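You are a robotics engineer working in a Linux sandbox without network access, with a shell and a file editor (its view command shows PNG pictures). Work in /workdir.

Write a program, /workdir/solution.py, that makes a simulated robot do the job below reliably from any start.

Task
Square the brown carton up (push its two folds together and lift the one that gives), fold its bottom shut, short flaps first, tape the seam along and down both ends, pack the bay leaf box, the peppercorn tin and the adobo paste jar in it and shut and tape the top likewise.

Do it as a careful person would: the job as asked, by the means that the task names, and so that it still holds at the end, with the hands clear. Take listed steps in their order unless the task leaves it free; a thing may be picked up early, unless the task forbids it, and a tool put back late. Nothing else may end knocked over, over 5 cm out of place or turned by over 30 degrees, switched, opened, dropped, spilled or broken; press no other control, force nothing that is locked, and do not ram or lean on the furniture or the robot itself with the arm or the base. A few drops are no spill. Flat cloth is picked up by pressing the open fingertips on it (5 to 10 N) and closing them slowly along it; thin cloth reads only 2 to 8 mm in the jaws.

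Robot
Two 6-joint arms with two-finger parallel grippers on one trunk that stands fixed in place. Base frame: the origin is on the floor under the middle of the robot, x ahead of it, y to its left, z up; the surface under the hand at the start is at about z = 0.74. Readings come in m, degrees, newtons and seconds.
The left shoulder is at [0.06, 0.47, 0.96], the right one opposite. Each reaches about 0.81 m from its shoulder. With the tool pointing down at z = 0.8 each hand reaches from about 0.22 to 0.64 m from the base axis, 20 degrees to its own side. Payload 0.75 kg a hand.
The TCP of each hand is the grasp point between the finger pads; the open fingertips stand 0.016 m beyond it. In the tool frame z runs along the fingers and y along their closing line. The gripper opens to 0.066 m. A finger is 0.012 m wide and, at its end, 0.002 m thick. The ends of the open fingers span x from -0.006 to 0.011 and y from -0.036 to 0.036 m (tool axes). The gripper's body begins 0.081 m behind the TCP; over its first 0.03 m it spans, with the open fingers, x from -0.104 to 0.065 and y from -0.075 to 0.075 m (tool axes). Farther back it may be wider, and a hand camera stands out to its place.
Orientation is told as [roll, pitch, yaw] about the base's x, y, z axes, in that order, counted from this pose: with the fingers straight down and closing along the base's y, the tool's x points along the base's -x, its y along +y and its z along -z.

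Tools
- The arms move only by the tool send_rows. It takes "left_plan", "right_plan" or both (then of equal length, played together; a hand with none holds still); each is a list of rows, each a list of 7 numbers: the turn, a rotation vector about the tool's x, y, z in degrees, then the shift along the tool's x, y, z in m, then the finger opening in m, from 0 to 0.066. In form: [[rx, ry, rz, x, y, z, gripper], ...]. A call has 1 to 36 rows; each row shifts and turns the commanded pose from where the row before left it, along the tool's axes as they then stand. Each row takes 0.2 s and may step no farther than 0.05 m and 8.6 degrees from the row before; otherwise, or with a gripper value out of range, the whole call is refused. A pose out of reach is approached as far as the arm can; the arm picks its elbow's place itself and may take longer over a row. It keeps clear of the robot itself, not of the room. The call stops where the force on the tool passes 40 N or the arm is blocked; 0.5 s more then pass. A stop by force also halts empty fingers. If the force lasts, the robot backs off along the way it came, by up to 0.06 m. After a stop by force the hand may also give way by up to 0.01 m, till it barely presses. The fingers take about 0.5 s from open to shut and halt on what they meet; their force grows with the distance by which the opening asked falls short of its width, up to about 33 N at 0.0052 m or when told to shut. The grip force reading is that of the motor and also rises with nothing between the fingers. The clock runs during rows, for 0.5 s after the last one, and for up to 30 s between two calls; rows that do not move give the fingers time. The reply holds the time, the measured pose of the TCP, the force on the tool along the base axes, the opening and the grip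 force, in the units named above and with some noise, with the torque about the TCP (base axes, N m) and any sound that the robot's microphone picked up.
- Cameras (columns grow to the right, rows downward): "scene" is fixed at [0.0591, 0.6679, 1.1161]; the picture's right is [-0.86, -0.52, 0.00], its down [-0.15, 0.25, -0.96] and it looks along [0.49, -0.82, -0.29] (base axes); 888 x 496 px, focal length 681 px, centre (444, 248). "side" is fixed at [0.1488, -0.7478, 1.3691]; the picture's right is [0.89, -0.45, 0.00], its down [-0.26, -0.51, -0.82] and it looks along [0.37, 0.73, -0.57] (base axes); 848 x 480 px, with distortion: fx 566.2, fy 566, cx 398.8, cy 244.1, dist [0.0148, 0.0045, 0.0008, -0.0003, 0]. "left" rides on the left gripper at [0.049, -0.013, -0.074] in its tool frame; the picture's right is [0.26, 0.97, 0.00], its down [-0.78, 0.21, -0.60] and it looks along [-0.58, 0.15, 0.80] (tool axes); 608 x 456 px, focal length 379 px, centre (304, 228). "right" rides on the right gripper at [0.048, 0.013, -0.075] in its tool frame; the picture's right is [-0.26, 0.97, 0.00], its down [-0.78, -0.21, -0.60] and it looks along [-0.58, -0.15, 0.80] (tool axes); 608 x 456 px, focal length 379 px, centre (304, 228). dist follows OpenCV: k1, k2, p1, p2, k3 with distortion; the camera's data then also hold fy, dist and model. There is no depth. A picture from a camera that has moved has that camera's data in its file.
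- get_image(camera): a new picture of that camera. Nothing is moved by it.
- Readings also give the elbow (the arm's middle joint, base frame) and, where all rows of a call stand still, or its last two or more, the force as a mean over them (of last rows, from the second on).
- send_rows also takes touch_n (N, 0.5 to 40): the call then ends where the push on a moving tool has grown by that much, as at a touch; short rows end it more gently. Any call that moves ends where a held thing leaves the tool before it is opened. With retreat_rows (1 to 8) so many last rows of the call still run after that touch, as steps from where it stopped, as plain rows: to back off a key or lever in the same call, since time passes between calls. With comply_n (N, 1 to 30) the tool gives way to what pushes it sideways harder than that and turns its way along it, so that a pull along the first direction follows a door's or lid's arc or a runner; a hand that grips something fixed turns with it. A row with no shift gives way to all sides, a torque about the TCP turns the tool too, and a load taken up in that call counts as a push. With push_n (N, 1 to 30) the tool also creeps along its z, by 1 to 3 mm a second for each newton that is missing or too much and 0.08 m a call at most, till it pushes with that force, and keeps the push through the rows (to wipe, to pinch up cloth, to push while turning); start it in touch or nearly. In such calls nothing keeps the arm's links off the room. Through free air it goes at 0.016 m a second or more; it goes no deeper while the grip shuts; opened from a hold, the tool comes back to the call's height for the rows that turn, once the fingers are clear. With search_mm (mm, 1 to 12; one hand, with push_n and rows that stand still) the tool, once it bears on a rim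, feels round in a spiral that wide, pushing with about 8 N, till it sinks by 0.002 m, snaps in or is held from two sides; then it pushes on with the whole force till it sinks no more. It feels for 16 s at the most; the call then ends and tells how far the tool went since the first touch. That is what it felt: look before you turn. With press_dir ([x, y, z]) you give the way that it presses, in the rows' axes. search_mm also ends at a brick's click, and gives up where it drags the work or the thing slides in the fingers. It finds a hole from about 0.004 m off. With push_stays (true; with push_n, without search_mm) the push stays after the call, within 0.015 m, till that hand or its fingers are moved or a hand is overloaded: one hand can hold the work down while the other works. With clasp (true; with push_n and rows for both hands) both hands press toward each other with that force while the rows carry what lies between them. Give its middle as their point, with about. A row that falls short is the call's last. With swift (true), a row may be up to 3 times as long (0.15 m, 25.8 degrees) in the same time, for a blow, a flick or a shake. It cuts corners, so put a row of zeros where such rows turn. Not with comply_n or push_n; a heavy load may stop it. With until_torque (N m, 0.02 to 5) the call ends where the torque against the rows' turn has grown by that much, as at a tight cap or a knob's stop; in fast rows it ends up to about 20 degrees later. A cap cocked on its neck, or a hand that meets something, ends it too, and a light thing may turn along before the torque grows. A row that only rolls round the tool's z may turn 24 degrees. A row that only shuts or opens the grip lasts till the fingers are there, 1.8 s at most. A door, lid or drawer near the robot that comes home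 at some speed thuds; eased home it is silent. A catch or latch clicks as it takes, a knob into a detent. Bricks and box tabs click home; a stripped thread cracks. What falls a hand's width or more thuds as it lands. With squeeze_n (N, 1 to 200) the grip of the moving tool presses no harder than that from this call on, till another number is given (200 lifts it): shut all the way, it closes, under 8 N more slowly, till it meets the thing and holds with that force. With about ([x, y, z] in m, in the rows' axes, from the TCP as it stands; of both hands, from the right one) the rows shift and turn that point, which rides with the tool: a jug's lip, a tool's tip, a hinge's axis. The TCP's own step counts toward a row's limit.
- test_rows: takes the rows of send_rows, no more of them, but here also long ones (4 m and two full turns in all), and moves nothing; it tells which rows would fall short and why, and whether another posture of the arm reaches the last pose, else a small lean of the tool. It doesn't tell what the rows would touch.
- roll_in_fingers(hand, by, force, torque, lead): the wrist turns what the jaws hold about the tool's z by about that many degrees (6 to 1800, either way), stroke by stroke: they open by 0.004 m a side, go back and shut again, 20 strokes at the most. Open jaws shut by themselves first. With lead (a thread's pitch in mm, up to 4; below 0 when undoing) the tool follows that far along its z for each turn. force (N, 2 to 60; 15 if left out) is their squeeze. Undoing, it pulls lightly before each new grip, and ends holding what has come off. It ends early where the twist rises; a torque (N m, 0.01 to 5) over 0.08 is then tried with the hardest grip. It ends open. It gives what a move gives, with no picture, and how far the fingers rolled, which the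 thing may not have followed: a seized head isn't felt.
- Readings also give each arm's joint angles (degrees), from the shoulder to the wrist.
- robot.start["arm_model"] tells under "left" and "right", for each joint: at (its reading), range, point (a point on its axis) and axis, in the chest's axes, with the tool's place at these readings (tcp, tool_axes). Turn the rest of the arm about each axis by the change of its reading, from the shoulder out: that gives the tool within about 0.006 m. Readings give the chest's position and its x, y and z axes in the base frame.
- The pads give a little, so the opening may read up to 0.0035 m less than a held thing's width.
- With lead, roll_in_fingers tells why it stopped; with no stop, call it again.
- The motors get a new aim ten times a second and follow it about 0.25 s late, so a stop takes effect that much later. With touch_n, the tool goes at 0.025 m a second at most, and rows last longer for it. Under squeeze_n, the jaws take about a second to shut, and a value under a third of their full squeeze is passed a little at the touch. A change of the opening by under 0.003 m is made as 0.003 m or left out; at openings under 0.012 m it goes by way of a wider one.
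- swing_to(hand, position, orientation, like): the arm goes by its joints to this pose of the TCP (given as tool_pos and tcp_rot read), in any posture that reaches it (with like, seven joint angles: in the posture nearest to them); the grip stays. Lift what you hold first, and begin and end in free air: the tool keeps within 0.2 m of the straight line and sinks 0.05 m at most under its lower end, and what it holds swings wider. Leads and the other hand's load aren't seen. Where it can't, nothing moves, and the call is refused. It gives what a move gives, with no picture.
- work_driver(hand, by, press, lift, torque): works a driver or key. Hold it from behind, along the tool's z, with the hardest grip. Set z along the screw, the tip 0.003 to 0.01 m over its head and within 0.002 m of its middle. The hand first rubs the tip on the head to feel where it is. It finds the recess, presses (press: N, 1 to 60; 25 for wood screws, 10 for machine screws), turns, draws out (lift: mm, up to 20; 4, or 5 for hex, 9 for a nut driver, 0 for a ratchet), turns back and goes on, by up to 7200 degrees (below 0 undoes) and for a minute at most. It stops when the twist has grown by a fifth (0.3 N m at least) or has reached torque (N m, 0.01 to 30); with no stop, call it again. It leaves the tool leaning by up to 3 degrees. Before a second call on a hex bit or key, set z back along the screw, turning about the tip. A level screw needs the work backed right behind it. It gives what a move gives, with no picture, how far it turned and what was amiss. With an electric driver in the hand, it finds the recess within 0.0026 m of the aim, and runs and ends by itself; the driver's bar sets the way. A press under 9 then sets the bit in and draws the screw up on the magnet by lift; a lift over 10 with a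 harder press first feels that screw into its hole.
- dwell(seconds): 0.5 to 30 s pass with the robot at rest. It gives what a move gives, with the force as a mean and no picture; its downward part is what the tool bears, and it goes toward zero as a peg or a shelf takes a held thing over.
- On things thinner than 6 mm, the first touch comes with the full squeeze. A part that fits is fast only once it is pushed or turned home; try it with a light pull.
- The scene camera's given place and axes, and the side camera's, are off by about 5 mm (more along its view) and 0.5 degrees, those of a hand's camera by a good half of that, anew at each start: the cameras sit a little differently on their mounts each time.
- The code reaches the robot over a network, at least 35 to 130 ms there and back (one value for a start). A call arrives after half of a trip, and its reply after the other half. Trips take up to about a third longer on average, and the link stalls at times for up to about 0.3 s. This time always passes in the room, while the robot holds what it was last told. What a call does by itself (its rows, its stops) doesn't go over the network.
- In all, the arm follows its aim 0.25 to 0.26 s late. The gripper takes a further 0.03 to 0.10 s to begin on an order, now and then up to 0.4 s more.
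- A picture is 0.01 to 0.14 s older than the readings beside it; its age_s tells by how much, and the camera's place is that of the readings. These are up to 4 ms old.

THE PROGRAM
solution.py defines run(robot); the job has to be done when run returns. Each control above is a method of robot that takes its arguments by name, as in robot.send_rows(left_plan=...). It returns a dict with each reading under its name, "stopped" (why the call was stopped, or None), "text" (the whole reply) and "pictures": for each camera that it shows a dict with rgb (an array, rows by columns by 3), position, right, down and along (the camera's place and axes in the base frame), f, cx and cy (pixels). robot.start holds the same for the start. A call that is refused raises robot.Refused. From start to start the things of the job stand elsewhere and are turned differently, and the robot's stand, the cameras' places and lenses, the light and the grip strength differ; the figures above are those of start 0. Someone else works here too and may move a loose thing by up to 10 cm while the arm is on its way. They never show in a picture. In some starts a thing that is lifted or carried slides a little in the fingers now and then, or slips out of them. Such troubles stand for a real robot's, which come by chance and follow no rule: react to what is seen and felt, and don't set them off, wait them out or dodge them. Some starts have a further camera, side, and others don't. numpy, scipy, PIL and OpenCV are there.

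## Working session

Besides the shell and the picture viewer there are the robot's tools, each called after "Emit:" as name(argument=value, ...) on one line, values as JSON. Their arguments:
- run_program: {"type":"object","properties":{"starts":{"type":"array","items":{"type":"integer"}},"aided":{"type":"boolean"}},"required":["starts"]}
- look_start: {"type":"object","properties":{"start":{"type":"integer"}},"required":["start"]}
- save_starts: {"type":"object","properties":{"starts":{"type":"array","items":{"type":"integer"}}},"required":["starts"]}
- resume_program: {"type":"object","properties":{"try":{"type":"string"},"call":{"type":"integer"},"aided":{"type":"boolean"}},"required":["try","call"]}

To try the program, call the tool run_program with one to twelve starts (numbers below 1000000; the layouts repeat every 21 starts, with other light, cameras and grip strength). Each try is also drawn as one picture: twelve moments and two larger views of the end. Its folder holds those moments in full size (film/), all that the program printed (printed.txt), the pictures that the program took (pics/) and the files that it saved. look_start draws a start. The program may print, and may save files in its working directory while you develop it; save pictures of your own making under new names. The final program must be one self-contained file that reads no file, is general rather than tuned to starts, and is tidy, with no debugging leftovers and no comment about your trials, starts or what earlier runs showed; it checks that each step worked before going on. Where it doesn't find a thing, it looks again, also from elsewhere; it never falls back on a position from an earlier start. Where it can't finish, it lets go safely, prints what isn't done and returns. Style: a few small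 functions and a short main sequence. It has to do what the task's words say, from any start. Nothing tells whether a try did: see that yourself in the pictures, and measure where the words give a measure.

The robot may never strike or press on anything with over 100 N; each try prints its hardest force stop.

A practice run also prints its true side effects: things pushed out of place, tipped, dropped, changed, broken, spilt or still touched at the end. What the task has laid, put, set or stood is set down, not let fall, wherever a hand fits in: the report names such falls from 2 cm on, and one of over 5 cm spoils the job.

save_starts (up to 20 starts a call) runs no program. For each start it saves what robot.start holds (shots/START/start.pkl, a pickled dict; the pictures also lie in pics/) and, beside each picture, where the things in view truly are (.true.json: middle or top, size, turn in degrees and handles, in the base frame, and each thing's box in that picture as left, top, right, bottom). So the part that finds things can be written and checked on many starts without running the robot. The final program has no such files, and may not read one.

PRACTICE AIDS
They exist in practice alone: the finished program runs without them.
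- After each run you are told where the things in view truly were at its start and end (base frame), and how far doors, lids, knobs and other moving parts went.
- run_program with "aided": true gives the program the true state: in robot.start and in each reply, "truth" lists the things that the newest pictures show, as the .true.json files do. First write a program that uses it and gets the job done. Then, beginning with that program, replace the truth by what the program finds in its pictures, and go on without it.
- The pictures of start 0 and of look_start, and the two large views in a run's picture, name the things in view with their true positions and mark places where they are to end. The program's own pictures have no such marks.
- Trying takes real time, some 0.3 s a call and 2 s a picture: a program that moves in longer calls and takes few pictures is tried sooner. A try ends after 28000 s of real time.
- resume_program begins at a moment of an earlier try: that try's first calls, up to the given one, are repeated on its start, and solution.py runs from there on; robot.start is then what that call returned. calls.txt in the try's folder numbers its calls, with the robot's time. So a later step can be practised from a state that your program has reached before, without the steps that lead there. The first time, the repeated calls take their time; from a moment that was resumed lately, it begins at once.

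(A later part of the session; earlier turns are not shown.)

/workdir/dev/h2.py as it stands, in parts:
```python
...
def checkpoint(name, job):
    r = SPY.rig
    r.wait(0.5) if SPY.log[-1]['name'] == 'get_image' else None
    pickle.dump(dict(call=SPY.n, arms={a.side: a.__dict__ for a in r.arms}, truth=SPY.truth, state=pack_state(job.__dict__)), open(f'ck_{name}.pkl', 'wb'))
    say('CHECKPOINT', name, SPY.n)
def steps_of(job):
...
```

```bash
cd /workdir; ./lq 069 'CHECKPOINT (square|upend|b_|back)|TROUBLE|probe|gaps' 125 14 | sed -e 's/ l:e.* w / w /; s/CHECKPOINT/CK/; s/@ \[.*, \(.[a-z_]*.\), \(.[a-z_]*.\)\]/\1\2/' | cut -c1-120 | awk '/^==/{printf "\n%s ", $0; next}{printf "| %s ", $0}' | sed -e 's/  */ /g'
```

```text
== 316 | [106] probe table 0.2 span 367.5 shrink 2.8 t=192 w 16.7 410/-145/742 -98/0 | CK square 118 | CK upend 136 | gaps before [np.float64(0.112), np.float64(0.032)] | TROUBLE the tape does not hold the flaps @ ['tape_end'] | TROUBLE the long flaps are not shut @ ['tape_end', 'shut'] | TROUBLE the long flaps are not shut @ ['tape_end', 'shut'] | TROUBLE the long flaps are not shut @ ['tape_end', 'shut'] 
== 318 | [78] probe table 0.6 span 369.6 shrink 3.4 t=153 w 16.5 383/-129/742 -88/0 | CK square 90 | CK upend 106 | gaps before [np.float64(0.112), np.float64(0.032)] | TROUBLE the tape does not hold the flaps @ ['tape_end'] | TROUBLE the left hand cannot reach [ 0.484 -0.059 0.889] @ ['tape_end', 'shut', 'bring', 'tumble', 'go', 'move', 'row', | TROUBLE the left hand cannot reach [ 0.486 -0.052 0.889] @ ['tape_end', 'shut', 'bring', 'tumble', 'go', 'move', 'row', | TROUBLE the left hand cannot reach [ 0.484 -0.058 0.889] @ ['tape_end', 'shut', 'bring', 'tumble', 'go', 'move', 'row', 
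== 320 | [111] probe table -0.1 span 366.4 shrink 3.8 t=183 w 18.0 366/-136/742 -96/0 | CK square 123 | CK upend 139 | gaps before [np.float64(0.112), np.float64(0.032)] | TROUBLE the tape does not hold the flaps @ ['tape_end'] | TROUBLE the long flaps are not shut @ ['tape_end', 'shut'] | TROUBLE the long flaps are not shut @ ['tape_end', 'shut'] | TROUBLE the long flaps are not shut @ ['tape_end', 'shut'] 
== 322 | TROUBLE the right arm cannot swing: it found no way there; nothing moved @ ['square_up', 'place_flat', 'swivel', 'travel | TROUBLE stopped in row 3 (right hand): the force on the tool passed its limit at 58 N (the readings are from after the s | TROUBLE the right arm cannot swing: it found no way there; nothing moved @ ['square_up', 'place_flat', 'swivel', 'travel | TROUBLE stopped in row 3 (right hand): the force on the tool passed its limit at 46 N (the readings are from after the s 
== 323 | [123] probe table 0.1 span 367.5 shrink 3.4 t=197 w 16.5 363/-176/742 -82/0 | CK square 135 | CK upend 153 | TROUBLE the long flaps are not shut @ ['tape_end', 'shut'] | TROUBLE the long flaps are not shut @ ['tape_end', 'shut'] | TROUBLE the left hand cannot reach [ 0.475 -0.076 0.889] @ ['tape_end', 'shut', 'bring', 'tumble', 'go', 'move', 'row', | TROUBLE the left hand cannot reach [ 0.475 -0.077 0.889] @ ['tape_end', 'shut', 'bring', 'tumble', 'go', 'move', 'row', 
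== 324 | [118] probe table -0.9 span 369.1 shrink 3.2 t=192 w 16.6 381/-200/742 -88/0 | CK square 130 | CK upend 146 | gaps before [np.float64(0.112), np.float64(0.032)] | TROUBLE the tape does not hold the flaps @ ['tape_end'] | TROUBLE the left hand cannot reach [ 0.465 -0.071 0.889] @ ['tape_end', 'shut', 'bring', 'tumble', 'go', 'move', 'row', | TROUBLE the left hand cannot reach [ 0.462 -0.077 0.889] @ ['tape_end', 'shut', 'bring', 'tumble', 'go', 'move', 'row', | TROUBLE the left hand cannot reach [ 0.464 -0.071 0.889] @ ['tape_end', 'shut', 'bring', 'tumble', 'go', 'move', 'row', 
== 326 | [110] probe table -0.5 span 366.1 shrink 2.7 t=188 w 16.9 372/-102/742 -87/0 | CK square 122 | CK upend 140 | gaps before [np.float64(0.112), np.float64(0.032)] | TROUBLE the tape does not hold the flaps @ ['tape_end'] | gaps before [np.float64(0.112), np.float64(0.032)] | TROUBLE the tape does not hold the flaps @ ['tape_end'] | TROUBLE the left hand cannot reach [ 0.482 -0.053 0.889] @ ['tape_end', 'shut', 'bring', 'tumble', 'go', 'move', 'row', | TROUBLE the left hand cannot reach [ 0.483 -0.053 0.889] @ ['tape_end', 'shut', 'bring', 'tumble', 'go', 'move', 'row', 
== 327 | [137] probe table -0.1 span 367.4 shrink 3.3 t=236 w 16.9 361/-139/742 -85/0 | CK square 149 | CK upend 167 | TROUBLE the long flaps are not shut @ ['tape_end', 'shut'] | gaps before [np.float64(0.112), np.float64(0.032)] | TROUBLE the tape does not hold the flaps @ ['tape_end'] | TROUBLE the left hand cannot reach [ 0.539 -0.025 0.989] @ ['tape_end', 'shut', 'bring', 'tumble', 'travel', 'swing', ' | TROUBLE the left hand cannot reach [ 0.54 -0.026 0.989] @ ['tape_end', 'shut', 'bring', 'tumble', 'travel', 'swing', ' 
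== 329 | [120] probe table 1.0 span 366.6 shrink 2.3 t=200 w 16.9 388/-200/742 -89/0 | [133] probe table 1.0 span 366.9 shrink 3.2 t=221 w 18.6 387/-201/742 -88/0 | CK square 145 | CK upend 163 | gaps before [np.float64(0.112), np.float64(0.032)] | TROUBLE the tape does not hold the flaps @ ['tape_end'] | gaps before [np.float64(0.112), np.float64(0.032)] | TROUBLE the tape does not hold the flaps @ ['tape_end'] | TROUBLE the long flaps are not shut @ ['tape_end', 'shut'] | gaps before [np.float64(0.112), np.float64(0.032)] | TROUBLE the tape does not hold the flaps @ ['tape_end'] 
== 331 | [63] probe table -0.6 span 367.8 shrink -0.1 t=110 w 6.9 327/-165/750 -99/4 | [72] probe table -0.6 span 367.9 shrink 0.6 t=125 w 7.1 325/-165/750 -99/4 | [83] probe table -0.6 span 367.7 shrink 0.3 t=143 w 7.2 326/-166/751 -98/4 | [88] probe table -0.6 span 367.5 shrink 0.1 t=152 w 7.4 329/-166/750 -98/4 | TROUBLE the folds did not give 'square''spring_open' | [110] probe table -0.3 span 367.8 shrink 0.2 t=185 w 7.6 329/-163/750 -98/4 | [115] probe table -0.3 span 368.4 shrink 1.0 t=194 w 7.8 328/-163/749 -98/3 | [120] probe table -0.3 span 367.9 shrink 0.4 t=203 w 8.2 328/-164/750 -97/4 | [127] probe table -0.3 span 368.1 shrink 4.3 t=215 w 18.4 333/-166/743 -96/0 | CK square 139 | CK upend 157 | TROUBLE the long flaps are not shut @ ['tape_end', 'shut'] | gaps before [np.float64(0.112), np.float64(0.032)] | TROUBLE the tape does not hold the flaps @ ['tape_end'] 
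== 332 | TROUBLE stopped in row 3 (right hand): the held thing left the tool; the commanded pose is now the measured one @ ['make | [108] probe table 0.3 span 369.5 shrink 3.2 t=181 w 17.0 420/-173/742 -95/0 | CK square 120 | CK upend 138 | gaps before [np.float64(0.112), np.float64(0.032)] | TROUBLE the tape gun has moved 'take_gun''hover_over' | gaps before [np.float64(0.112), np.float64(0.032)] | TROUBLE the tape gun has moved 'take_gun''hover_over' | gaps before [np.float64(0.112), np.float64(0.032)] | TROUBLE the tape gun has moved 'take_gun''hover_over' | gaps before [np.float64(0.112), np.float64(0.032)] | TROUBLE the tape gun has moved 'take_gun''hover_over' 
== 335 | [76] probe table 0.3 span 370.3 shrink 3.3 t=134 w 16.4 382/-114/742 -80/0 | CK square 88 | CK upend 106 | gaps before [np.float64(0.112), np.float64(0.032)] | TROUBLE the tape does not hold the flaps @ ['tape_end'] | TROUBLE the left hand cannot reach [ 0.494 -0.057 0.889] @ ['tape_end', 'shut', 'bring', 'tumble', 'go', 'move', 'row', | TROUBLE the left hand cannot reach [ 0.495 -0.057 0.889] @ ['tape_end', 'shut', 'bring', 'tumble', 'go', 'move', 'row', | TROUBLE the left hand cannot reach [ 0.495 -0.058 0.889] @ ['tape_end', 'shut', 'bring', 'tumble', 'go', 'move', 'row', 
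```

```bash
cd /workdir && ls && wc -l src/*.py dev/h2.py solution.py && ls runs | tail -15
```

```text
calib1.pkl
dev
dry
last
lg
lq
mk.sh
old
pics
runs
shots
solution.py
src
start0
tm
tools
view
   196 src/a_geo.py
   229 src/b_arm.py
   279 src/c_see.py
    42 src/d_survey.py
   133 src/d_things.py
   199 src/e_carton.py
   139 src/f_flaps.py
    98 src/g_tape.py
   142 src/h_plan.py
   125 src/i_pack.py
   238 src/k_job.py
    90 dev/h2.py
  1912 solution.py
  3822 total
068_start300
068_start65
068_start74
069_start316
069_start318
069_start320
069_start322
069_start323
069_start324
069_start326
069_start327
069_start329
069_start331
069_start332
069_start335
```

```bash
cd /workdir && cat src/g_tape.py src/k_job.py
```

```text
# ---------------------------------------------------------------- taping

HANDLE = V(-0.048, -0.017, 0.029)                # where the gun is gripped, in its frame
HELD = frame(X * sind(41) - Z * cosd(41), -X).T  # its axes in the tool's frame once it bears on the hand
ROLLER = HELD @ V(0.189, -0.0335, 0)             # its roller's middle then
GUN_LOAD = (0.48, V(-0.055, 0.015, 0.04))


def pivoting(gun, angle, grip=0):
    """The hand on the handle when the gun is raised by an angle about its nose, which rests on the table."""
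    return gun.points(HANDLE + V(1 - cosd(angle), 0, sind(angle)) * 0.19), gun.axes @ DOWN, grip, NONE


def take_gun(rig, gun):
    """Grips the handle from above and lets the gun swing in the fingers till it bears on the hand."""
    arm = rig.right
    send(rig, arm, raised(pivoting(gun, 0, OPEN), 0.15))
    gun = hover_over(rig, arm, GUN, gun, raised(pivoting(gun, 0, OPEN), 0.11))
    grasp = pivoting(gun, 0, 0.05)
    rig.go(None, raised(grasp, 0.04))
    rig.settle(arm)
    rig.go(None, grasp, 0.012)
    rig.settle(arm)
    rig.move(right=[pivoting(gun, 0)] * 3, squeeze_n=200)
    show('shut', 1)
    if not 0.017 < arm.opening < 0.028:
        raise Trouble('the tape gun is not in the fingers')
    arm.load = (0.25, NONE)
    rig.move(right=[pivoting(gun, angle) for angle in range(4, 41, 4)])
    arm.load = GUN_LOAD
    rig.go(None, raised(arm.pose, 0.07), 0.015)
    show('lifted', 1)
    rig.look(arm)


def lay_gun_down(rig, gun):
    arm = rig.right
    arm.lever = NONE
    rig.travel(None, raised(pivoting(gun, 44), 0.07))
    rig.go(None, raised(pivoting(gun, 44), 0.02), 0.02)
    rig.settle(arm)
    rig.go(None, pivoting(gun, 44), 0.007)
    arm.load = (0.25, NONE)
    rig.move(right=[pivoting(gun, angle) for angle in range(41, -1, -3)])
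    arm.load = (0, NONE)
    rig.go(None, pivoting(gun, 0))
    show('laid', 1)
    rig.move(right=[pivoting(gun, 0, 0.05)] * 3)
    rig.go(None, raised(arm.pose, 0.14), 0.02)


def rolling(rim, u, z, push=NONE):
    """The hand's pose for the gun, nose down, with its roller over the seam's line."""
    return with_tip(rim.at(u, 0, z), frame(-rim.v, -Z * cosd(2) + rim.u * sind(2)) @ HELD.T, 0, push, ROLLER)


def tape_half(rig, rim):
    """Rolls tape up the right end wall and along the seam to past its middle."""
    arm = rig.right
    arm.lever = ROLLER
    at = lambda *where: rolling(rim, *where)
    roller = lambda: (arm.at[0] + arm.at[1] @ arm.lever - rim.place) @ rim.axes
    rig.travel(None, at(0.2, 0.04))
    show('nose down', 1)
    rig.look(arm)
    rig.go(None, at(0.145, -0.034), 0.02)
    rig.settle(arm)
    rig.go(None, at(0.131, -0.034), 0.005)
    for u in (0.122, 0.117, 0.112):
        rig.go(None, at(u, -0.034, -9 * rim.u), 0.005)
        if 'rip' in rig.heard:
            break
    show(f'wall {u:.3f} {roller()}', 1)
    rig.go(None, at(u, -0.008, Z - 9 * rim.u), 0.004)
    show('up', 1)
    rig.go(None, at(0.138, -0.008), 0.006)
    rig.move(right=arm.line(at(0.136, 0.033), at(0.093, 0.033), step=0.02))
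    rig.settle(arm)
    rig.move(right=arm.line(at(0.093, 0.021), at(0.093, 0.02, -6 * Z), step=0.005))
    show(f'top {roller()}', 1)
    rig.go(None, at(-0.02, 0.02, -rim.u - 6 * Z), 0.006)
    show('rolled', 1)
    rig.move(right=arm.line(at(-0.02, 0.036), at(0.02, 0.07), at(0.2, 0.07), step=0.015))
    show('off', 1)


def take_hold(rig, rim):
    arm = rig.left
    rig.travel(raised(holding(rim), 0.08), None)
    rig.go(raised(holding(rim), 0.015), None)
    rig.settle(arm)
    rig.go(holding(rim), None, 0.005)


def let_go(rig, rim):
    rig.move(left=rig.left.line(raised(holding(rim), 0), raised(holding(rim.moved(u=-0.06)), 0.08), step=0.015))




# ---------------------------------------------------------------- the job

class Job:
    """The steps of the job. Each sees what came of it, and can be begun again after trouble."""

    def __init__(self, rig):
        self.rig = rig
        self.guesses = []               # what the carton may be like, the likeliest first
        self.in_hand = None             # the arm that holds something, and how to put that back
        self.waiting = [BAY, TIN, JAR]

    def survey(self):
        rig = self.rig
        flat, views = calibrate(rig)
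        foot = flat.points(FLAT_RIM)[:, 0]
        room = self.room = Room(min(0.29, foot.min()), foot.max() + 0.02)
        if room.back < 0.57:
            behind = V(room.back, HOME.place[1], TABLE)
            room.back = max(room.back, bare_depth(view_from(rig, rig.right, behind + V(-0.17, 0, 0.42), behind), behind))
        say('    front %.3f back %.3f (%.3f)' % (room.front, room.back, foot.max() + 0.02))
        for arm, kind, side in ((rig.right, GUN, V(0.45, -0.57, TABLE)), (rig.left, TRAY, V(0.48, 0.15, TABLE))):
            room.note(kind, look_for(rig, arm, kind, find(views, kind, side, 0.3) or Site(side, 0)))
        for kind in self.waiting:
            room.note(kind, look_for(rig, rig.left, kind, find(views, kind, room.site(TRAY).place, 0.15) or room.site(TRAY)))
        park(rig, rig.left)
        self.gun_home, self.carton = room.site(GUN), Carton(flat, 'lying', STANDING, True, 88)

    def make_room(self):
        """Chooses where to work, and moves the gun aside if it is in the way there."""
        room = self.room
        squaring = squaring_site(room, self.carton.site, [GUN])
        self.closing = {'inverted': closing_site(room, 'inverted', [GUN]),
                        'upright': closing_site(room, 'upright', [GUN, *self.waiting])}
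        self.landing = {'inverted': landing_site(room, UPEND, self.closing['inverted'], 0), 'lying': lying_site(room),
                        'upright': landing_site(room, STAND_UP, self.closing['upright'], 0.07)}
        clasps = [(squaring, UPEND, False), (self.landing['inverted'], UPEND, True),
                  (self.landing['lying'], STAND_UP, False), (self.landing['upright'], STAND_UP, True)]
        self.parking = parking_site(room, self.gun_home, squaring, clasps)
        if not parking_site(room, room.site(GUN), squaring, clasps[:2]).near(room.site(GUN), 0.012, 5):
            self.fetch_gun()
            self.lay_gun(self.parking)

    def fetch_gun(self):
        gun = self.room.note(GUN, look_for(self.rig, self.rig.right, GUN, self.room.site(GUN)))
        self.in_hand = self.rig.right, lambda: self.lay_gun(gun)
        take_gun(self.rig, gun)

    def lay_gun(self, site):
        lay_gun_down(self.rig, self.room.note(GUN, site))
        self.in_hand = None

    def return_gun(self):
        while not self.room.note(GUN, look_for(self.rig, self.rig.right, GUN, self.room.site(GUN))).near(self.gun_home, 0.025, 15):
            self.fetch_gun()
            self.lay_gun(self.gun_home)
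            raise Trouble('the tape gun was not in its place')

    def see(self, arms=None):
        """Finds the carton again, and which of the guesses about it is right."""
        for _ in range(3):
            self.views = carton_views(self.rig, arms or self.rig.arms, self.guesses[0])
            fits = [fit_carton(self.views, guess) for guess in self.guesses]
            _, share, self.carton = max(fits, key=lambda fit: fit[0])
            told(BOX, self.carton.site, '')
            if share > 0.4 and self.carton.site.near(self.guesses[0].site, 0.05, 360):
                self.guesses = [self.carton]
                return self.carton
            self.guesses = [guess.but(site=Site(self.carton.site.place, guess.site.yaw)) for guess in self.guesses]
        raise Trouble('the carton is not seen as it should be')

    def expect(self, **changes):
        """Notes what a move should make of the carton, beside what it was before."""
        self.guesses = [self.carton.but(**changes), self.carton]

    def bring(self, goal, distance=0.015, degrees=6):
        """Moves the carton to a site: carries it while it is still limp, and steers it over the table once it is stiff."""
        for _ in range(4):
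            before = self.carton
            if before.site.near(goal, distance, degrees):
                return
            self.expect(site=goal)
            if before.open_below and before.flaps != SHUT:
                tumble(self.rig, before.site, goal, SHIFT)
            else:
                steer(self.rig, before.rim.moved(z=-0.025), self.guesses[0].rim.moved(z=-0.025))
            self.see()
        raise Trouble('the carton could not be moved to its place')

    def place_flat(self):
        for tries in range(7):
            flat = look_for(self.rig, self.rig.right, FLAT, self.carton.site.moved(u=0.075)).moved(u=-0.075)
            self.carton = self.carton.but(site=flat, skew=90)
            goal = squaring_site(self.room, flat)
            if flat.near(goal, 0.006 + 0.002 * tries, 2 + 0.5 * tries):
                return
            slid = swivelled(goal, flat.yaw - goal.yaw)
            if abs(goal.yaw - flat.yaw) > 2 and flat.near(slid, 0.025, 1):
                self.expect(site=swivelled(flat, goal.yaw - flat.yaw))
                swivel(self.rig, flat, goal.yaw - flat.yaw)
            else:
                self.expect(site=slid)
                slide(self.rig, flat, slid.place)
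            self.carton = self.guesses[0]
        raise Trouble('the flat carton could not be moved to its place')

    def square_up(self):
        for _ in range(3):
            if self.carton.lie != 'lying' or self.carton.skew < 5:
                return
            if self.carton.skew > 80:
                self.place_flat()
            self.guesses = [self.carton.but(skew=skew) for skew in (0, 40, 85)]
            square(self.rig, self.carton.site, min(84, 90 - self.carton.skew))
            self.see()
        raise Trouble('the carton does not stay square')

    def upend(self):
        self.square_up()
        self.turn_over(UPEND)

    def turn_over(self, how):
        before = self.carton
        if before.lie == how.before:
            self.expect(site=self.landing[how.after], lie=how.after, flaps=STANDING, open_below=how is UPEND,
                        skew=before.skew * (how is UPEND))
            tumble(self.rig, before.site, self.landing[how.after], how)
            self.see()
        if self.carton.lie != how.after:
            raise Trouble('the carton did not turn over')

    def shut(self):
        """Folds the upper flaps, and leaves the left hand holding the long ones down."""
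        rig = self.rig
        self.bring(closing_site(self.room, self.carton.lie, [GUN, BOX], self.carton.site))
        for before, after, fold in ((STANDING, SHORT_IN, fold_short_flaps), (SHORT_IN, NEAR_IN, fold_near_flap)):
            if self.carton.flaps == before:
                self.expect(flaps=after)
                fold(rig, self.carton.rim)
                if self.see().flaps != after:
                    raise Trouble('a flap did not stay folded')
        before = self.carton
        if before.flaps == SHUT:
            return take_hold(rig, before.rim)
        self.guesses = [before.but(flaps=flaps) for flaps in (SHUT, AJAR, NEAR_IN)]
        fold_long_flaps(rig, before.rim, 30 * (before.flaps == AJAR))
        if self.see([rig.right]).flaps != SHUT:
            raise Trouble('the long flaps are not shut')

    def tape_end(self, last=False):
        """Shuts the carton, and tapes the right half of its seam and the end wall below that."""
        rig = self.rig
        self.shut()
        rim = self.carton.rim
        say('    gaps before', tape_gaps(self.views, rim))
        self.guesses = [self.carton, self.carton.but(flaps=AJAR)]
        self.fetch_gun()
        tape_half(rig, rim)
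        let_go(rig, rim)
        self.lay_gun(self.gun_home if last else self.parking)
        if self.see().flaps != SHUT:
            raise Trouble('the tape does not hold the flaps')
        say('    tape gaps', tape_gaps(self.views, self.carton.rim))

    def turn_round(self):
        lie = self.carton.lie
        middle = turning_site(self.room, MIDDLE[lie] + RIM - 0.025).place
        for site in (Site(middle, -130), Site(middle, -220), self.closing[lie].moved(yaw=-180)):
            if self.carton.site.yaw > site.yaw - 8:
                self.bring(site, 0.02, 8)
        self.carton = self.carton.but(site=self.carton.site.moved(yaw=180))
        self.guesses = [self.carton]

    def next_to_pack(self):
        """The first thing that can be packed with ease, or else the easiest, and its route."""
        routes = []
        for kind in self.waiting:
            routes.append((*route(self.room, kind), kind))
            say('    route', kind.name, '%.1f' % routes[-1][0], routes[-1][1], routes[-1][2] and (routes[-1][2][0].place[:2], routes[-1][2][1]))
            if routes[-1][0] < 9:
                break
        cost, grasp, relay, kind = min(routes, key=lambda choice: choice[0])
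        if cost > 200:
            raise Trouble(f'the {kind.name} is out of reach')
        return kind, grasp, relay

    def pack_one(self):
        rig, room = self.rig, self.room
        room.note(BOX, self.carton.site)
        for _ in range(4):
            kind, grasp, relay = self.next_to_pack()
            arm = getattr(rig, grasp.side)
            park(rig, rig.left if arm is rig.right else rig.right)
            before = room.site(kind)
            item = room.note(kind, look_for(rig, arm, kind, before))
            if not item.near(before, 0.02, 360) or kind.period and abs(sind(item.yaw - before.yaw)) > 0.17:
                continue
            self.in_hand = arm, lambda: put_down(rig, arm, kind, item, grasp)
            pick(rig, arm, kind, item, grasp)
            if relay:
                put_down(rig, arm, kind, room.note(kind, relay[0]), relay[1])
                self.in_hand = None
                continue
            put_in(rig, kind, self.carton.site)
            self.in_hand = None
            self.waiting.remove(kind)
            del room.things[kind.name]
            view = view_from(rig, arm, self.carton.site.at(0, 0, 0.38), self.carton.site.place, 40)
            (rough := find([view], kind, self.carton.site.place, 0.13)) and refit([view], kind, rough)
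            return self.see()
        raise Trouble(f'the {kind.name} could not be brought to the carton')

    def withdraw(self):
        """Lifts both hands clear, and puts back what one of them holds."""
        rig = self.rig
        rig.move(*[arm.line(*way_out(arm), step=0.015) for arm in rig.arms])
        for arm in rig.arms:
            rig.anchor(arm)
        if self.in_hand:
            (arm, put_back), self.in_hand = self.in_hand, None
            if arm.grip == 0 and arm.opening > 0.012:
                put_back()
            arm.load, arm.lever = (0, NONE), NONE

    def insist(self, step, *details):
        """Tries a step till it works; after trouble, withdraws and looks at the carton first."""
        for tries in range(4):
            try:
                if tries:
                    self.withdraw()
                    if self.guesses:
                        self.see()
                return step(*details)
            except Trouble as error:
                trouble = error
                say('TROUBLE', error, '@', [f.name for f in traceback.extract_tb(error.__traceback__)][1:])
        raise trouble
```

```bash
cd /workdir && cat src/a_geo.py src/b_arm.py
```

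```text
import itertools
import math
from collections import namedtuple

import cv2
import numpy as np
from scipy.ndimage import map_coordinates
from scipy.optimize import least_squares
from scipy.spatial.transform import Rotation

X, Y, Z = np.eye(3)
NONE = np.zeros(3)
TABLE = 0.74
OPEN = 0.066


class Trouble(Exception):
    """A step cannot be finished."""


# ---------------------------------------------------------------- geometry

def V(*values):
    return np.array(values, float)


def unit(v):
    return np.asarray(v, float) / np.linalg.norm(v)


def spin(vector):
    """Rotation matrix of a rotation vector in radians."""
    return Rotation.from_rotvec(vector).as_matrix()


def turn(axis, degrees):
    return spin(unit(axis) * math.radians(degrees))


def rotvec(R):
    return Rotation.from_matrix(R).as_rotvec()


def angle_between(A, B):
    return math.degrees(math.acos(min(1, max(-1, (np.sum(A * B) - 1) / 2))))


def frame(z, x):
    """Axes whose z is given and whose x is as near to the given one as can be."""
    z = unit(z)
    x = unit(x - z * (x @ z))
    return np.column_stack([x, np.cross(z, x), z])


def rx(a):
    c, s = math.cos(a), math.sin(a)
    return np.array([[1, 0, 0], [0, c, -s], [0, s, c]])


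def ry(a):
    c, s = math.cos(a), math.sin(a)
    return np.array([[c, 0, s], [0, 1, 0], [-s, 0, c]])


def rz(a):
    c, s = math.cos(a), math.sin(a)
    return np.array([[c, -s, 0], [s, c, 0], [0, 0, 1]])


def sind(degrees):
    return math.sin(math.radians(degrees))


def cosd(degrees):
    return math.cos(math.radians(degrees))


def heading(azimuth):
    return V(cosd(azimuth), sind(azimuth), 0)


def bearing(vector):
    return math.degrees(math.atan2(vector[1], vector[0]))


def block(x, y, z):
    return np.array(list(itertools.product(x, y, z)))


def drum(x, y, radius, z):
    return np.array([V(x, y, height) + radius * heading(azimuth) for azimuth in range(0, 360, 15) for height in z])


class Site:
    """A level frame. On the carton, u runs along its length to the right and v away from the robot."""

    def __init__(self, place, yaw):
        self.place, self.yaw, self.axes = np.array(place, float), float(yaw), rz(math.radians(yaw))
        self.u, self.v = self.axes.T[:2]

    def at(self, u, v, z=0):
        return self.place + self.axes @ V(u, v, z)

    def moved(self, u=0, v=0, z=0, yaw=0):
        return Site(self.at(u, v, z), self.yaw + yaw)

    def points(self, local):
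        return self.place + local @ self.axes.T

    def near(self, other, distance, degrees):
        return np.linalg.norm(self.place - other.place) < distance and abs(self.yaw - other.yaw) < degrees

    def toward(self, other, share):
        return Site(self.place + (other.place - self.place) * share, self.yaw + (other.yaw - self.yaw) * share)


# ---------------------------------------------------------------- kinematics

DOWN = np.diag([-1.0, 1.0, -1.0])
SHOULDER = {'left': V(0.06, 0.47, 0.96), 'right': V(0.06, -0.47, 0.96)}
JOINT_SIGNS = {'left': V(-1, 1, 1, -1, 1, -1), 'right': V(1, 1, 1, 1, 1, 1)}
JOINT_MIN = np.radians([-172, -102, 4, -170, -102, -170])
JOINT_MAX = np.radians([172, 68, 175, 170, 123, 170])
STIFFNESS = V(80, 160, 280, 85, 250, 13)
UPPER_ARM, FOREARM, HAND = V(0.06, 0, 0.3), 0.3, 0.1997
FLANGE = np.array([[0, 0, 1.0], [0, 1, 0], [-1, 0, 0]])


def chain(side, q):
    """The tool's place and axes, and a point on each joint's axis with its direction."""
    R1 = rz(q[0])
    R3 = R1 @ ry(q[1] + q[2] - math.pi / 2)
    R4 = R3 @ rx(q[3])
    R6 = R4 @ ry(q[4]) @ rx(q[5])
    shoulder = SHOULDER[side]
    elbow = shoulder + R1 @ ry(q[1]) @ UPPER_ARM
    wrist = elbow + R3[:, 0] * FOREARM
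    points = np.array([shoulder, shoulder, elbow, wrist, wrist, wrist])
    axes = np.array([Z, R1[:, 1], R1[:, 1], R3[:, 0], R4[:, 1], R6[:, 0]])
    return wrist + R6[:, 0] * HAND, R6 @ FLANGE, points, axes


def pointing(azimuth, tilt):
    """Tool axes: tilted from straight down toward an azimuth."""
    return rz(math.radians(azimuth)) @ ry(math.radians(-tilt)) @ DOWN


def forward(side, q):
    return chain(side, q)[:2]


def jacobian(side, q):
    p, _, points, axes = chain(side, q)
    return np.vstack([np.cross(axes, p - points).T, axes.T])


def posture(side, p, R, near=None):
    """Joint angles for a pose, with the wrist bent the way nearest to near; None out of reach."""
    d = p - R[:, 2] * HAND - SHOULDER[side]
    span, upper = np.linalg.norm(d), np.linalg.norm(UPPER_ARM)
    if not 0.1 < span < upper + FOREARM - 0.004:
        return None
    crank = math.atan2(UPPER_ARM[0], UPPER_ARM[2])
    rise = math.acos((upper ** 2 + span ** 2 - FOREARM ** 2) / (2 * upper * span))
    bend = math.acos((span ** 2 - upper ** 2 - FOREARM ** 2) / (2 * upper * FOREARM))
    arm = [math.atan2(d[1], d[0]), math.atan2(math.hypot(d[0], d[1]), d[2]) - rise - crank, bend + crank]
    M = (rz(arm[0]) @ ry(arm[1] + arm[2] - math.pi / 2)).T @ R @ FLANGE.T
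    ways = [V(*arm, math.atan2(s * M[1, 0], -s * M[2, 0]), s * math.acos(min(1, max(-1, M[0, 0]))),
              math.atan2(s * M[0, 1], s * M[0, 2])) for s in (1, -1)]
    return ways[0] if near is None else min(ways, key=lambda way: np.abs(way - near).sum())


def inverse(side, p, R, near=None):
    """Likewise, but None also beyond the joints' limits."""
    q = posture(side, p, R, near)
    return q if q is not None and np.all(q > JOINT_MIN) and np.all(q < JOINT_MAX) else None


def refine(side, q, p, R):
    """Joint angles close to q that agree with a finely measured pose."""
    p0, R0 = forward(side, q)
    J = jacobian(side, q) * V(1, 1, 1, 0.1, 0.1, 0.1)[:, None]
    return q + np.linalg.solve(J.T @ J + 1e-4 * np.eye(6), J.T @ np.r_[p - p0, 0.1 * rotvec(R @ R0.T)])


def lag(side, q, way):
    """How far the soft joints stay behind their aim: sag under the links' weight, and friction."""
    _, R, points, axes = chain(side, q)
    load = np.zeros(6)
    for joint, centre, mass in ((1, points[1:3].mean(0), 0.8), (2, points[2:4].mean(0), 0.75),
                                (5, points[3] + 0.09 * R[:, 2], 0.7)):
        load[:joint + 1] += (axes * np.cross(centre - points, -9.81 * mass * Z)).sum(1)[:joint + 1]
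    friction = V(0.1, 0.25 + 0.085 * abs(load[1]), 0.45, 0.33, 0.3, 0.25)
    return np.radians(V(0, 0.13, 0.1, 0.4, 0.35, 0) * load - way * friction)


# ---------------------------------------------------------------- arms

TIP = V(0.002, 0, 0.016)
EASY_WRIST = V(0, 0, 1.5, 0, 1.5, 0)


def with_tip(point, axes, grip=0, push=NONE, tip=TIP):
    """The pose (place, axes, opening, push) that has a point of the fingers at a point of the room."""
    return point - axes @ tip, axes, grip, push


def raised(pose, height):
    return pose[0] + Z * height, pose[1], pose[2], NONE


def way_out(arm):
    """Poses that take a hand's push off, back it away a little and lift it as far as the arm reaches."""
    p, R = arm.at
    back = p - R[:, 2] * V(0.015, 0.015, 0)
    top = V(*back[:2], max(p[2] + 0.02, min(p[2] + 0.17, 1.05)))
    for _ in range(20):
        if np.linalg.norm(top - R[:, 2] * HAND - SHOULDER[arm.side]) > 0.57:
            top = top + 0.01 * unit((SHOULDER[arm.side] - top) * V(1, 1, 0))
    return [(point, R, arm.grip, NONE) for point in (back, top)]


class Arm:
    """One arm. Poses are true ones: the errors of the readings are allowed for."""

    def __init__(self, side, reply):
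        self.side = side
        self.errors = np.zeros(12)      # joint offsets, then shift and turn of the camera on its mount
        self.grey = np.zeros(2)         # the tint that the table has in its camera
        self.way = np.zeros(6)          # the direction in which each joint last moved
        self.trim = np.zeros(6)         # how much each joint was measured to lag beyond the model
        self.grip, self.push = OPEN, np.zeros(3)
        self.load = (0.0, np.zeros(3))  # mass in the hand, and its centre in the tool's frame
        self.lever = np.zeros(3)        # where the push acts, in the tool's frame
        self.read(reply)
        self.aim = (forward(side, self.reading)[0] + V(0.001, 0, 0.0055), DOWN)
        self.target = self.reading.copy()

    def read(self, reply):
        get = lambda name: np.array(reply[f'{self.side}_{name}'], float)
        q = np.radians(np.delete(get('joint angles'), 2)) * JOINT_SIGNS[self.side]
        R = Rotation.from_euler('xyz', get('tcp_rot'), degrees=True).as_matrix() @ DOWN
        self.reading = refine(self.side, q, get('tool_pos'), R)
        self.force, self.opening = get('wrist_force'), float(get('opening'))

    @property
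    def at(self):
        return forward(self.side, self.reading + self.errors[:6])

    @property
    def goal(self):
        return forward(self.side, self.target + self.errors[:6])

    @property
    def pose(self):
        return (*self.goal, self.grip, self.push)

    def point(self, local):
        """Where a point of the tool is."""
        p, R = self.at
        return p + R @ local

    def solve(self, p, R, near=None):
        q = inverse(self.side, p, R, self.target + self.errors[:6] if near is None else near)
        if q is None:
            raise Trouble(f'the {self.side} hand cannot reach {np.round(p, 3)}')
        return q

    def strain(self):
        """How far the soft joints give under the hand's push and load."""
        weight, R = 9.81 * self.load[0] * Z, self.goal[1]
        wrench = np.r_[self.push + weight, np.cross(R @ self.load[1], weight) + np.cross(R @ self.lever, self.push)]
        return jacobian(self.side, self.target).T @ wrench / STIFFNESS

    def command(self):
        return forward(self.side, self.target - lag(self.side, self.target, self.way) - self.trim + self.strain())

    def row(self, p, R, grip, push):
        """The row that takes the commanded pose to where it must be for the hand to push so at p, R."""
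        q = self.solve(p, R) - self.errors[:6]
        self.way = np.clip(self.way + (q - self.target) / math.radians(0.4), -1, 1)
        self.target, self.grip, self.push = q, grip, push
        (p, R), (p0, R0) = self.command(), self.aim
        twist, shift = np.degrees(rotvec(R0.T @ R)), R0.T @ (p - p0)
        twist *= min(1, 8.5 / (np.linalg.norm(twist) + 1e-9))
        shift *= min(1, 0.049 / (np.linalg.norm(shift) + 1e-9))
        self.aim = (p0 + R0 @ shift, R0 @ spin(np.radians(twist)))
        return [float(value) for value in (*twist, *shift, grip)]

    def compliance(self):
        """How far the hand gives to a force, as a matrix."""
        J = jacobian(self.side, self.target)[:3]
        return J / STIFFNESS @ J.T

    def miss(self):
        return self.goal[0] - self.at[0]

    def halted(self):
        """After a stop the commanded pose is the measured one."""
        self.target, self.push = self.reading.copy(), np.zeros(3)
        self.trim[:] = 0
        self.aim = self.command()

    def line(self, *keys, step=0.03, after=None):
        """Poses along straight lines through keys (place, axes, opening, push); None keeps a value."""
        poses = list(after or [])
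        for key in keys:
            p0, R0, _, f0 = last = poses[-1] if poses else self.pose
            p1, R1, grip, f1 = (old if new is None else new for new, old in zip((*key, None, None, None), last))
            twist = rotvec(R0.T @ R1)
            n = math.ceil(max(np.linalg.norm(p1 - p0) / step, angle_between(R0, R1) / 6.5,
                              np.linalg.norm(f1 - f0) / 4, 1) - 1e-6)
            poses += [(p0 + (p1 - p0) * t, R0 @ spin(twist * t), grip, f0 + (f1 - f0) * t)
                      for t in np.arange(1, n + 1) / n]
        return poses

    def swing(self, p, R, grip, near):
        """Poses along an even move of the joints; where the wrist passes through straight, it moves alone."""
        first, last = self.target + self.errors[:6], self.solve(p, R, near)
        keys = [first, last]
        if first[4] * last[4] < 0:
            straight = first + (last - first) * first[4] / (first[4] - last[4])
            keys[1:1] = [straight + np.eye(6)[4] * np.clip(q[4], -0.23, 0.15) for q in (first, last)]
        poses = []
        for q0, q1 in zip(keys, keys[1:]):
            fine = [forward(self.side, q0 + (q1 - q0) * t) for t in np.linspace(0, 1, 21)]
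            pace = max(max(np.linalg.norm(a[0] - b[0]) / 0.035, angle_between(a[1], b[1]) / 7)
                       for a, b in zip(fine, fine[1:]))
            n = max(1, math.ceil(pace * 20), math.ceil(np.abs(q1 - q0).max() / 0.2))
            poses += [(*forward(self.side, q0 + (q1 - q0) * i / n), grip, NONE) for i in range(1, n + 1)]
        return poses


class Rig:
    """Both arms and their cameras."""

    def __init__(self, robot):
        self.robot = robot
        self.arms = self.left, self.right = Arm('left', robot.start), Arm('right', robot.start)
        self.heard = ''

    def move(self, left=None, right=None, **options):
        """Plays lists of poses."""
        paths = {arm: path for arm, path in ((self.left, left), (self.right, right)) if path}
        count = max(map(len, paths.values()))
        for first in range(0, count, 36):
            rows = range(first, min(count, first + 36))
            plans = {arm.side + '_plan': [arm.row(*path[min(i, len(path) - 1)]) for i in rows]
                     for arm, path in paths.items()}
            reply = self.robot.send_rows(**plans, **options)
            self.left.read(reply)
            self.right.read(reply)
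            self.heard = reply.get('heard', '')
            if reply['stopped']:
                for arm in paths:
                    arm.halted()
                raise Trouble(reply['stopped'])

    def go(self, left, right, step=0.03):
        """Moves each hand that is given a pose there along a straight line."""
        self.move(*[pose and arm.line(pose, step=step) for arm, pose in zip(self.arms, (left, right))])

    def travel(self, left, right, near=(EASY_WRIST, EASY_WRIST)):
        """Swings each hand that is given a pose there through free air, and sees that it arrives."""
        paths = [pose and arm.swing(*pose[:3], like) for arm, pose, like in zip(self.arms, (left, right), near)]
        self.move(*paths)
        for arm, path in zip(self.arms, paths):
            if path and (np.abs(arm.reading - arm.target).max() > 0.2 or np.linalg.norm(arm.miss()) > 0.02):
                say('    REPOSTURE', arm.side, np.degrees(arm.reading - arm.target).round())
                self.anchor(arm)

    def anchor(self, arm):
        """Gives an arm its commanded pose and posture outright, where rows only add to the last."""
        p, R = arm.command()
        try:
            reply = self.robot.swing_to(
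                hand=arm.side, position=p.tolist(),
                orientation=Rotation.from_matrix(R @ DOWN).as_euler('xyz', degrees=True).tolist(),
                like=np.insert(np.degrees(arm.target * JOINT_SIGNS[arm.side]), 2, 0).tolist())
        except self.robot.Refused as refusal:
            raise Trouble(f'the {arm.side} arm cannot swing: {refusal}') from None
        arm.aim = p, R
        arm.read(reply)

    def follow(self, hands, angles, strength=1.15):
        """Bends a flap by the poses hands(angle, strength), and adapts the strength to how the flap keeps up."""
        for angle in angles:
            pushes = [strong[3] - weak[3] for weak, strong in zip(hands(angle, 0), hands(angle, 1))]
            for _ in range(3):
                self.go(*hands(angle, strength), 0.007)
                behind = sum(push @ arm.miss() for arm, push in zip(self.arms, pushes))
                give = sum(push @ arm.compliance() @ push for arm, push in zip(self.arms, pushes))
                show(f'follow {angle} k{strength:.2f} lag{1000 * behind / np.linalg.norm(pushes, axis=1).max():.0f}')
                strength = np.clip(strength + np.clip(0.6 * behind / give, -0.25, 0.2), 0.5, 1.9)
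                if behind < 0.007 * np.linalg.norm(pushes, axis=1).max():
                    break
        return strength

    def one(self, arm, path, **options):
        self.move(**{arm.side: path}, **options)

    def wait(self, seconds):
        reply = self.robot.dwell(seconds=seconds)
        for arm in self.arms:
            arm.read(reply)

    def settle(self, *arms, within=0.0015):
        """Corrects hands in free air till they are where they were sent."""
        for _ in range(3):
            again = {}
            for arm in arms:
                if np.linalg.norm(arm.miss()) > within:
                    miss = arm.reading - arm.target
                    wrong = np.abs(miss) > np.radians([0.08, 0.08, 0.08, 0.3, 0.15, 0.6])
                    arm.trim += miss * wrong
                    arm.way[wrong] = -np.sign(miss[wrong])
                    again[arm.side] = [arm.pose]
            if not again:
                break
            self.move(**again)

    def look(self, arm):
        return View(arm, self.robot.get_image(camera=arm.side)['pictures'][arm.side])
```

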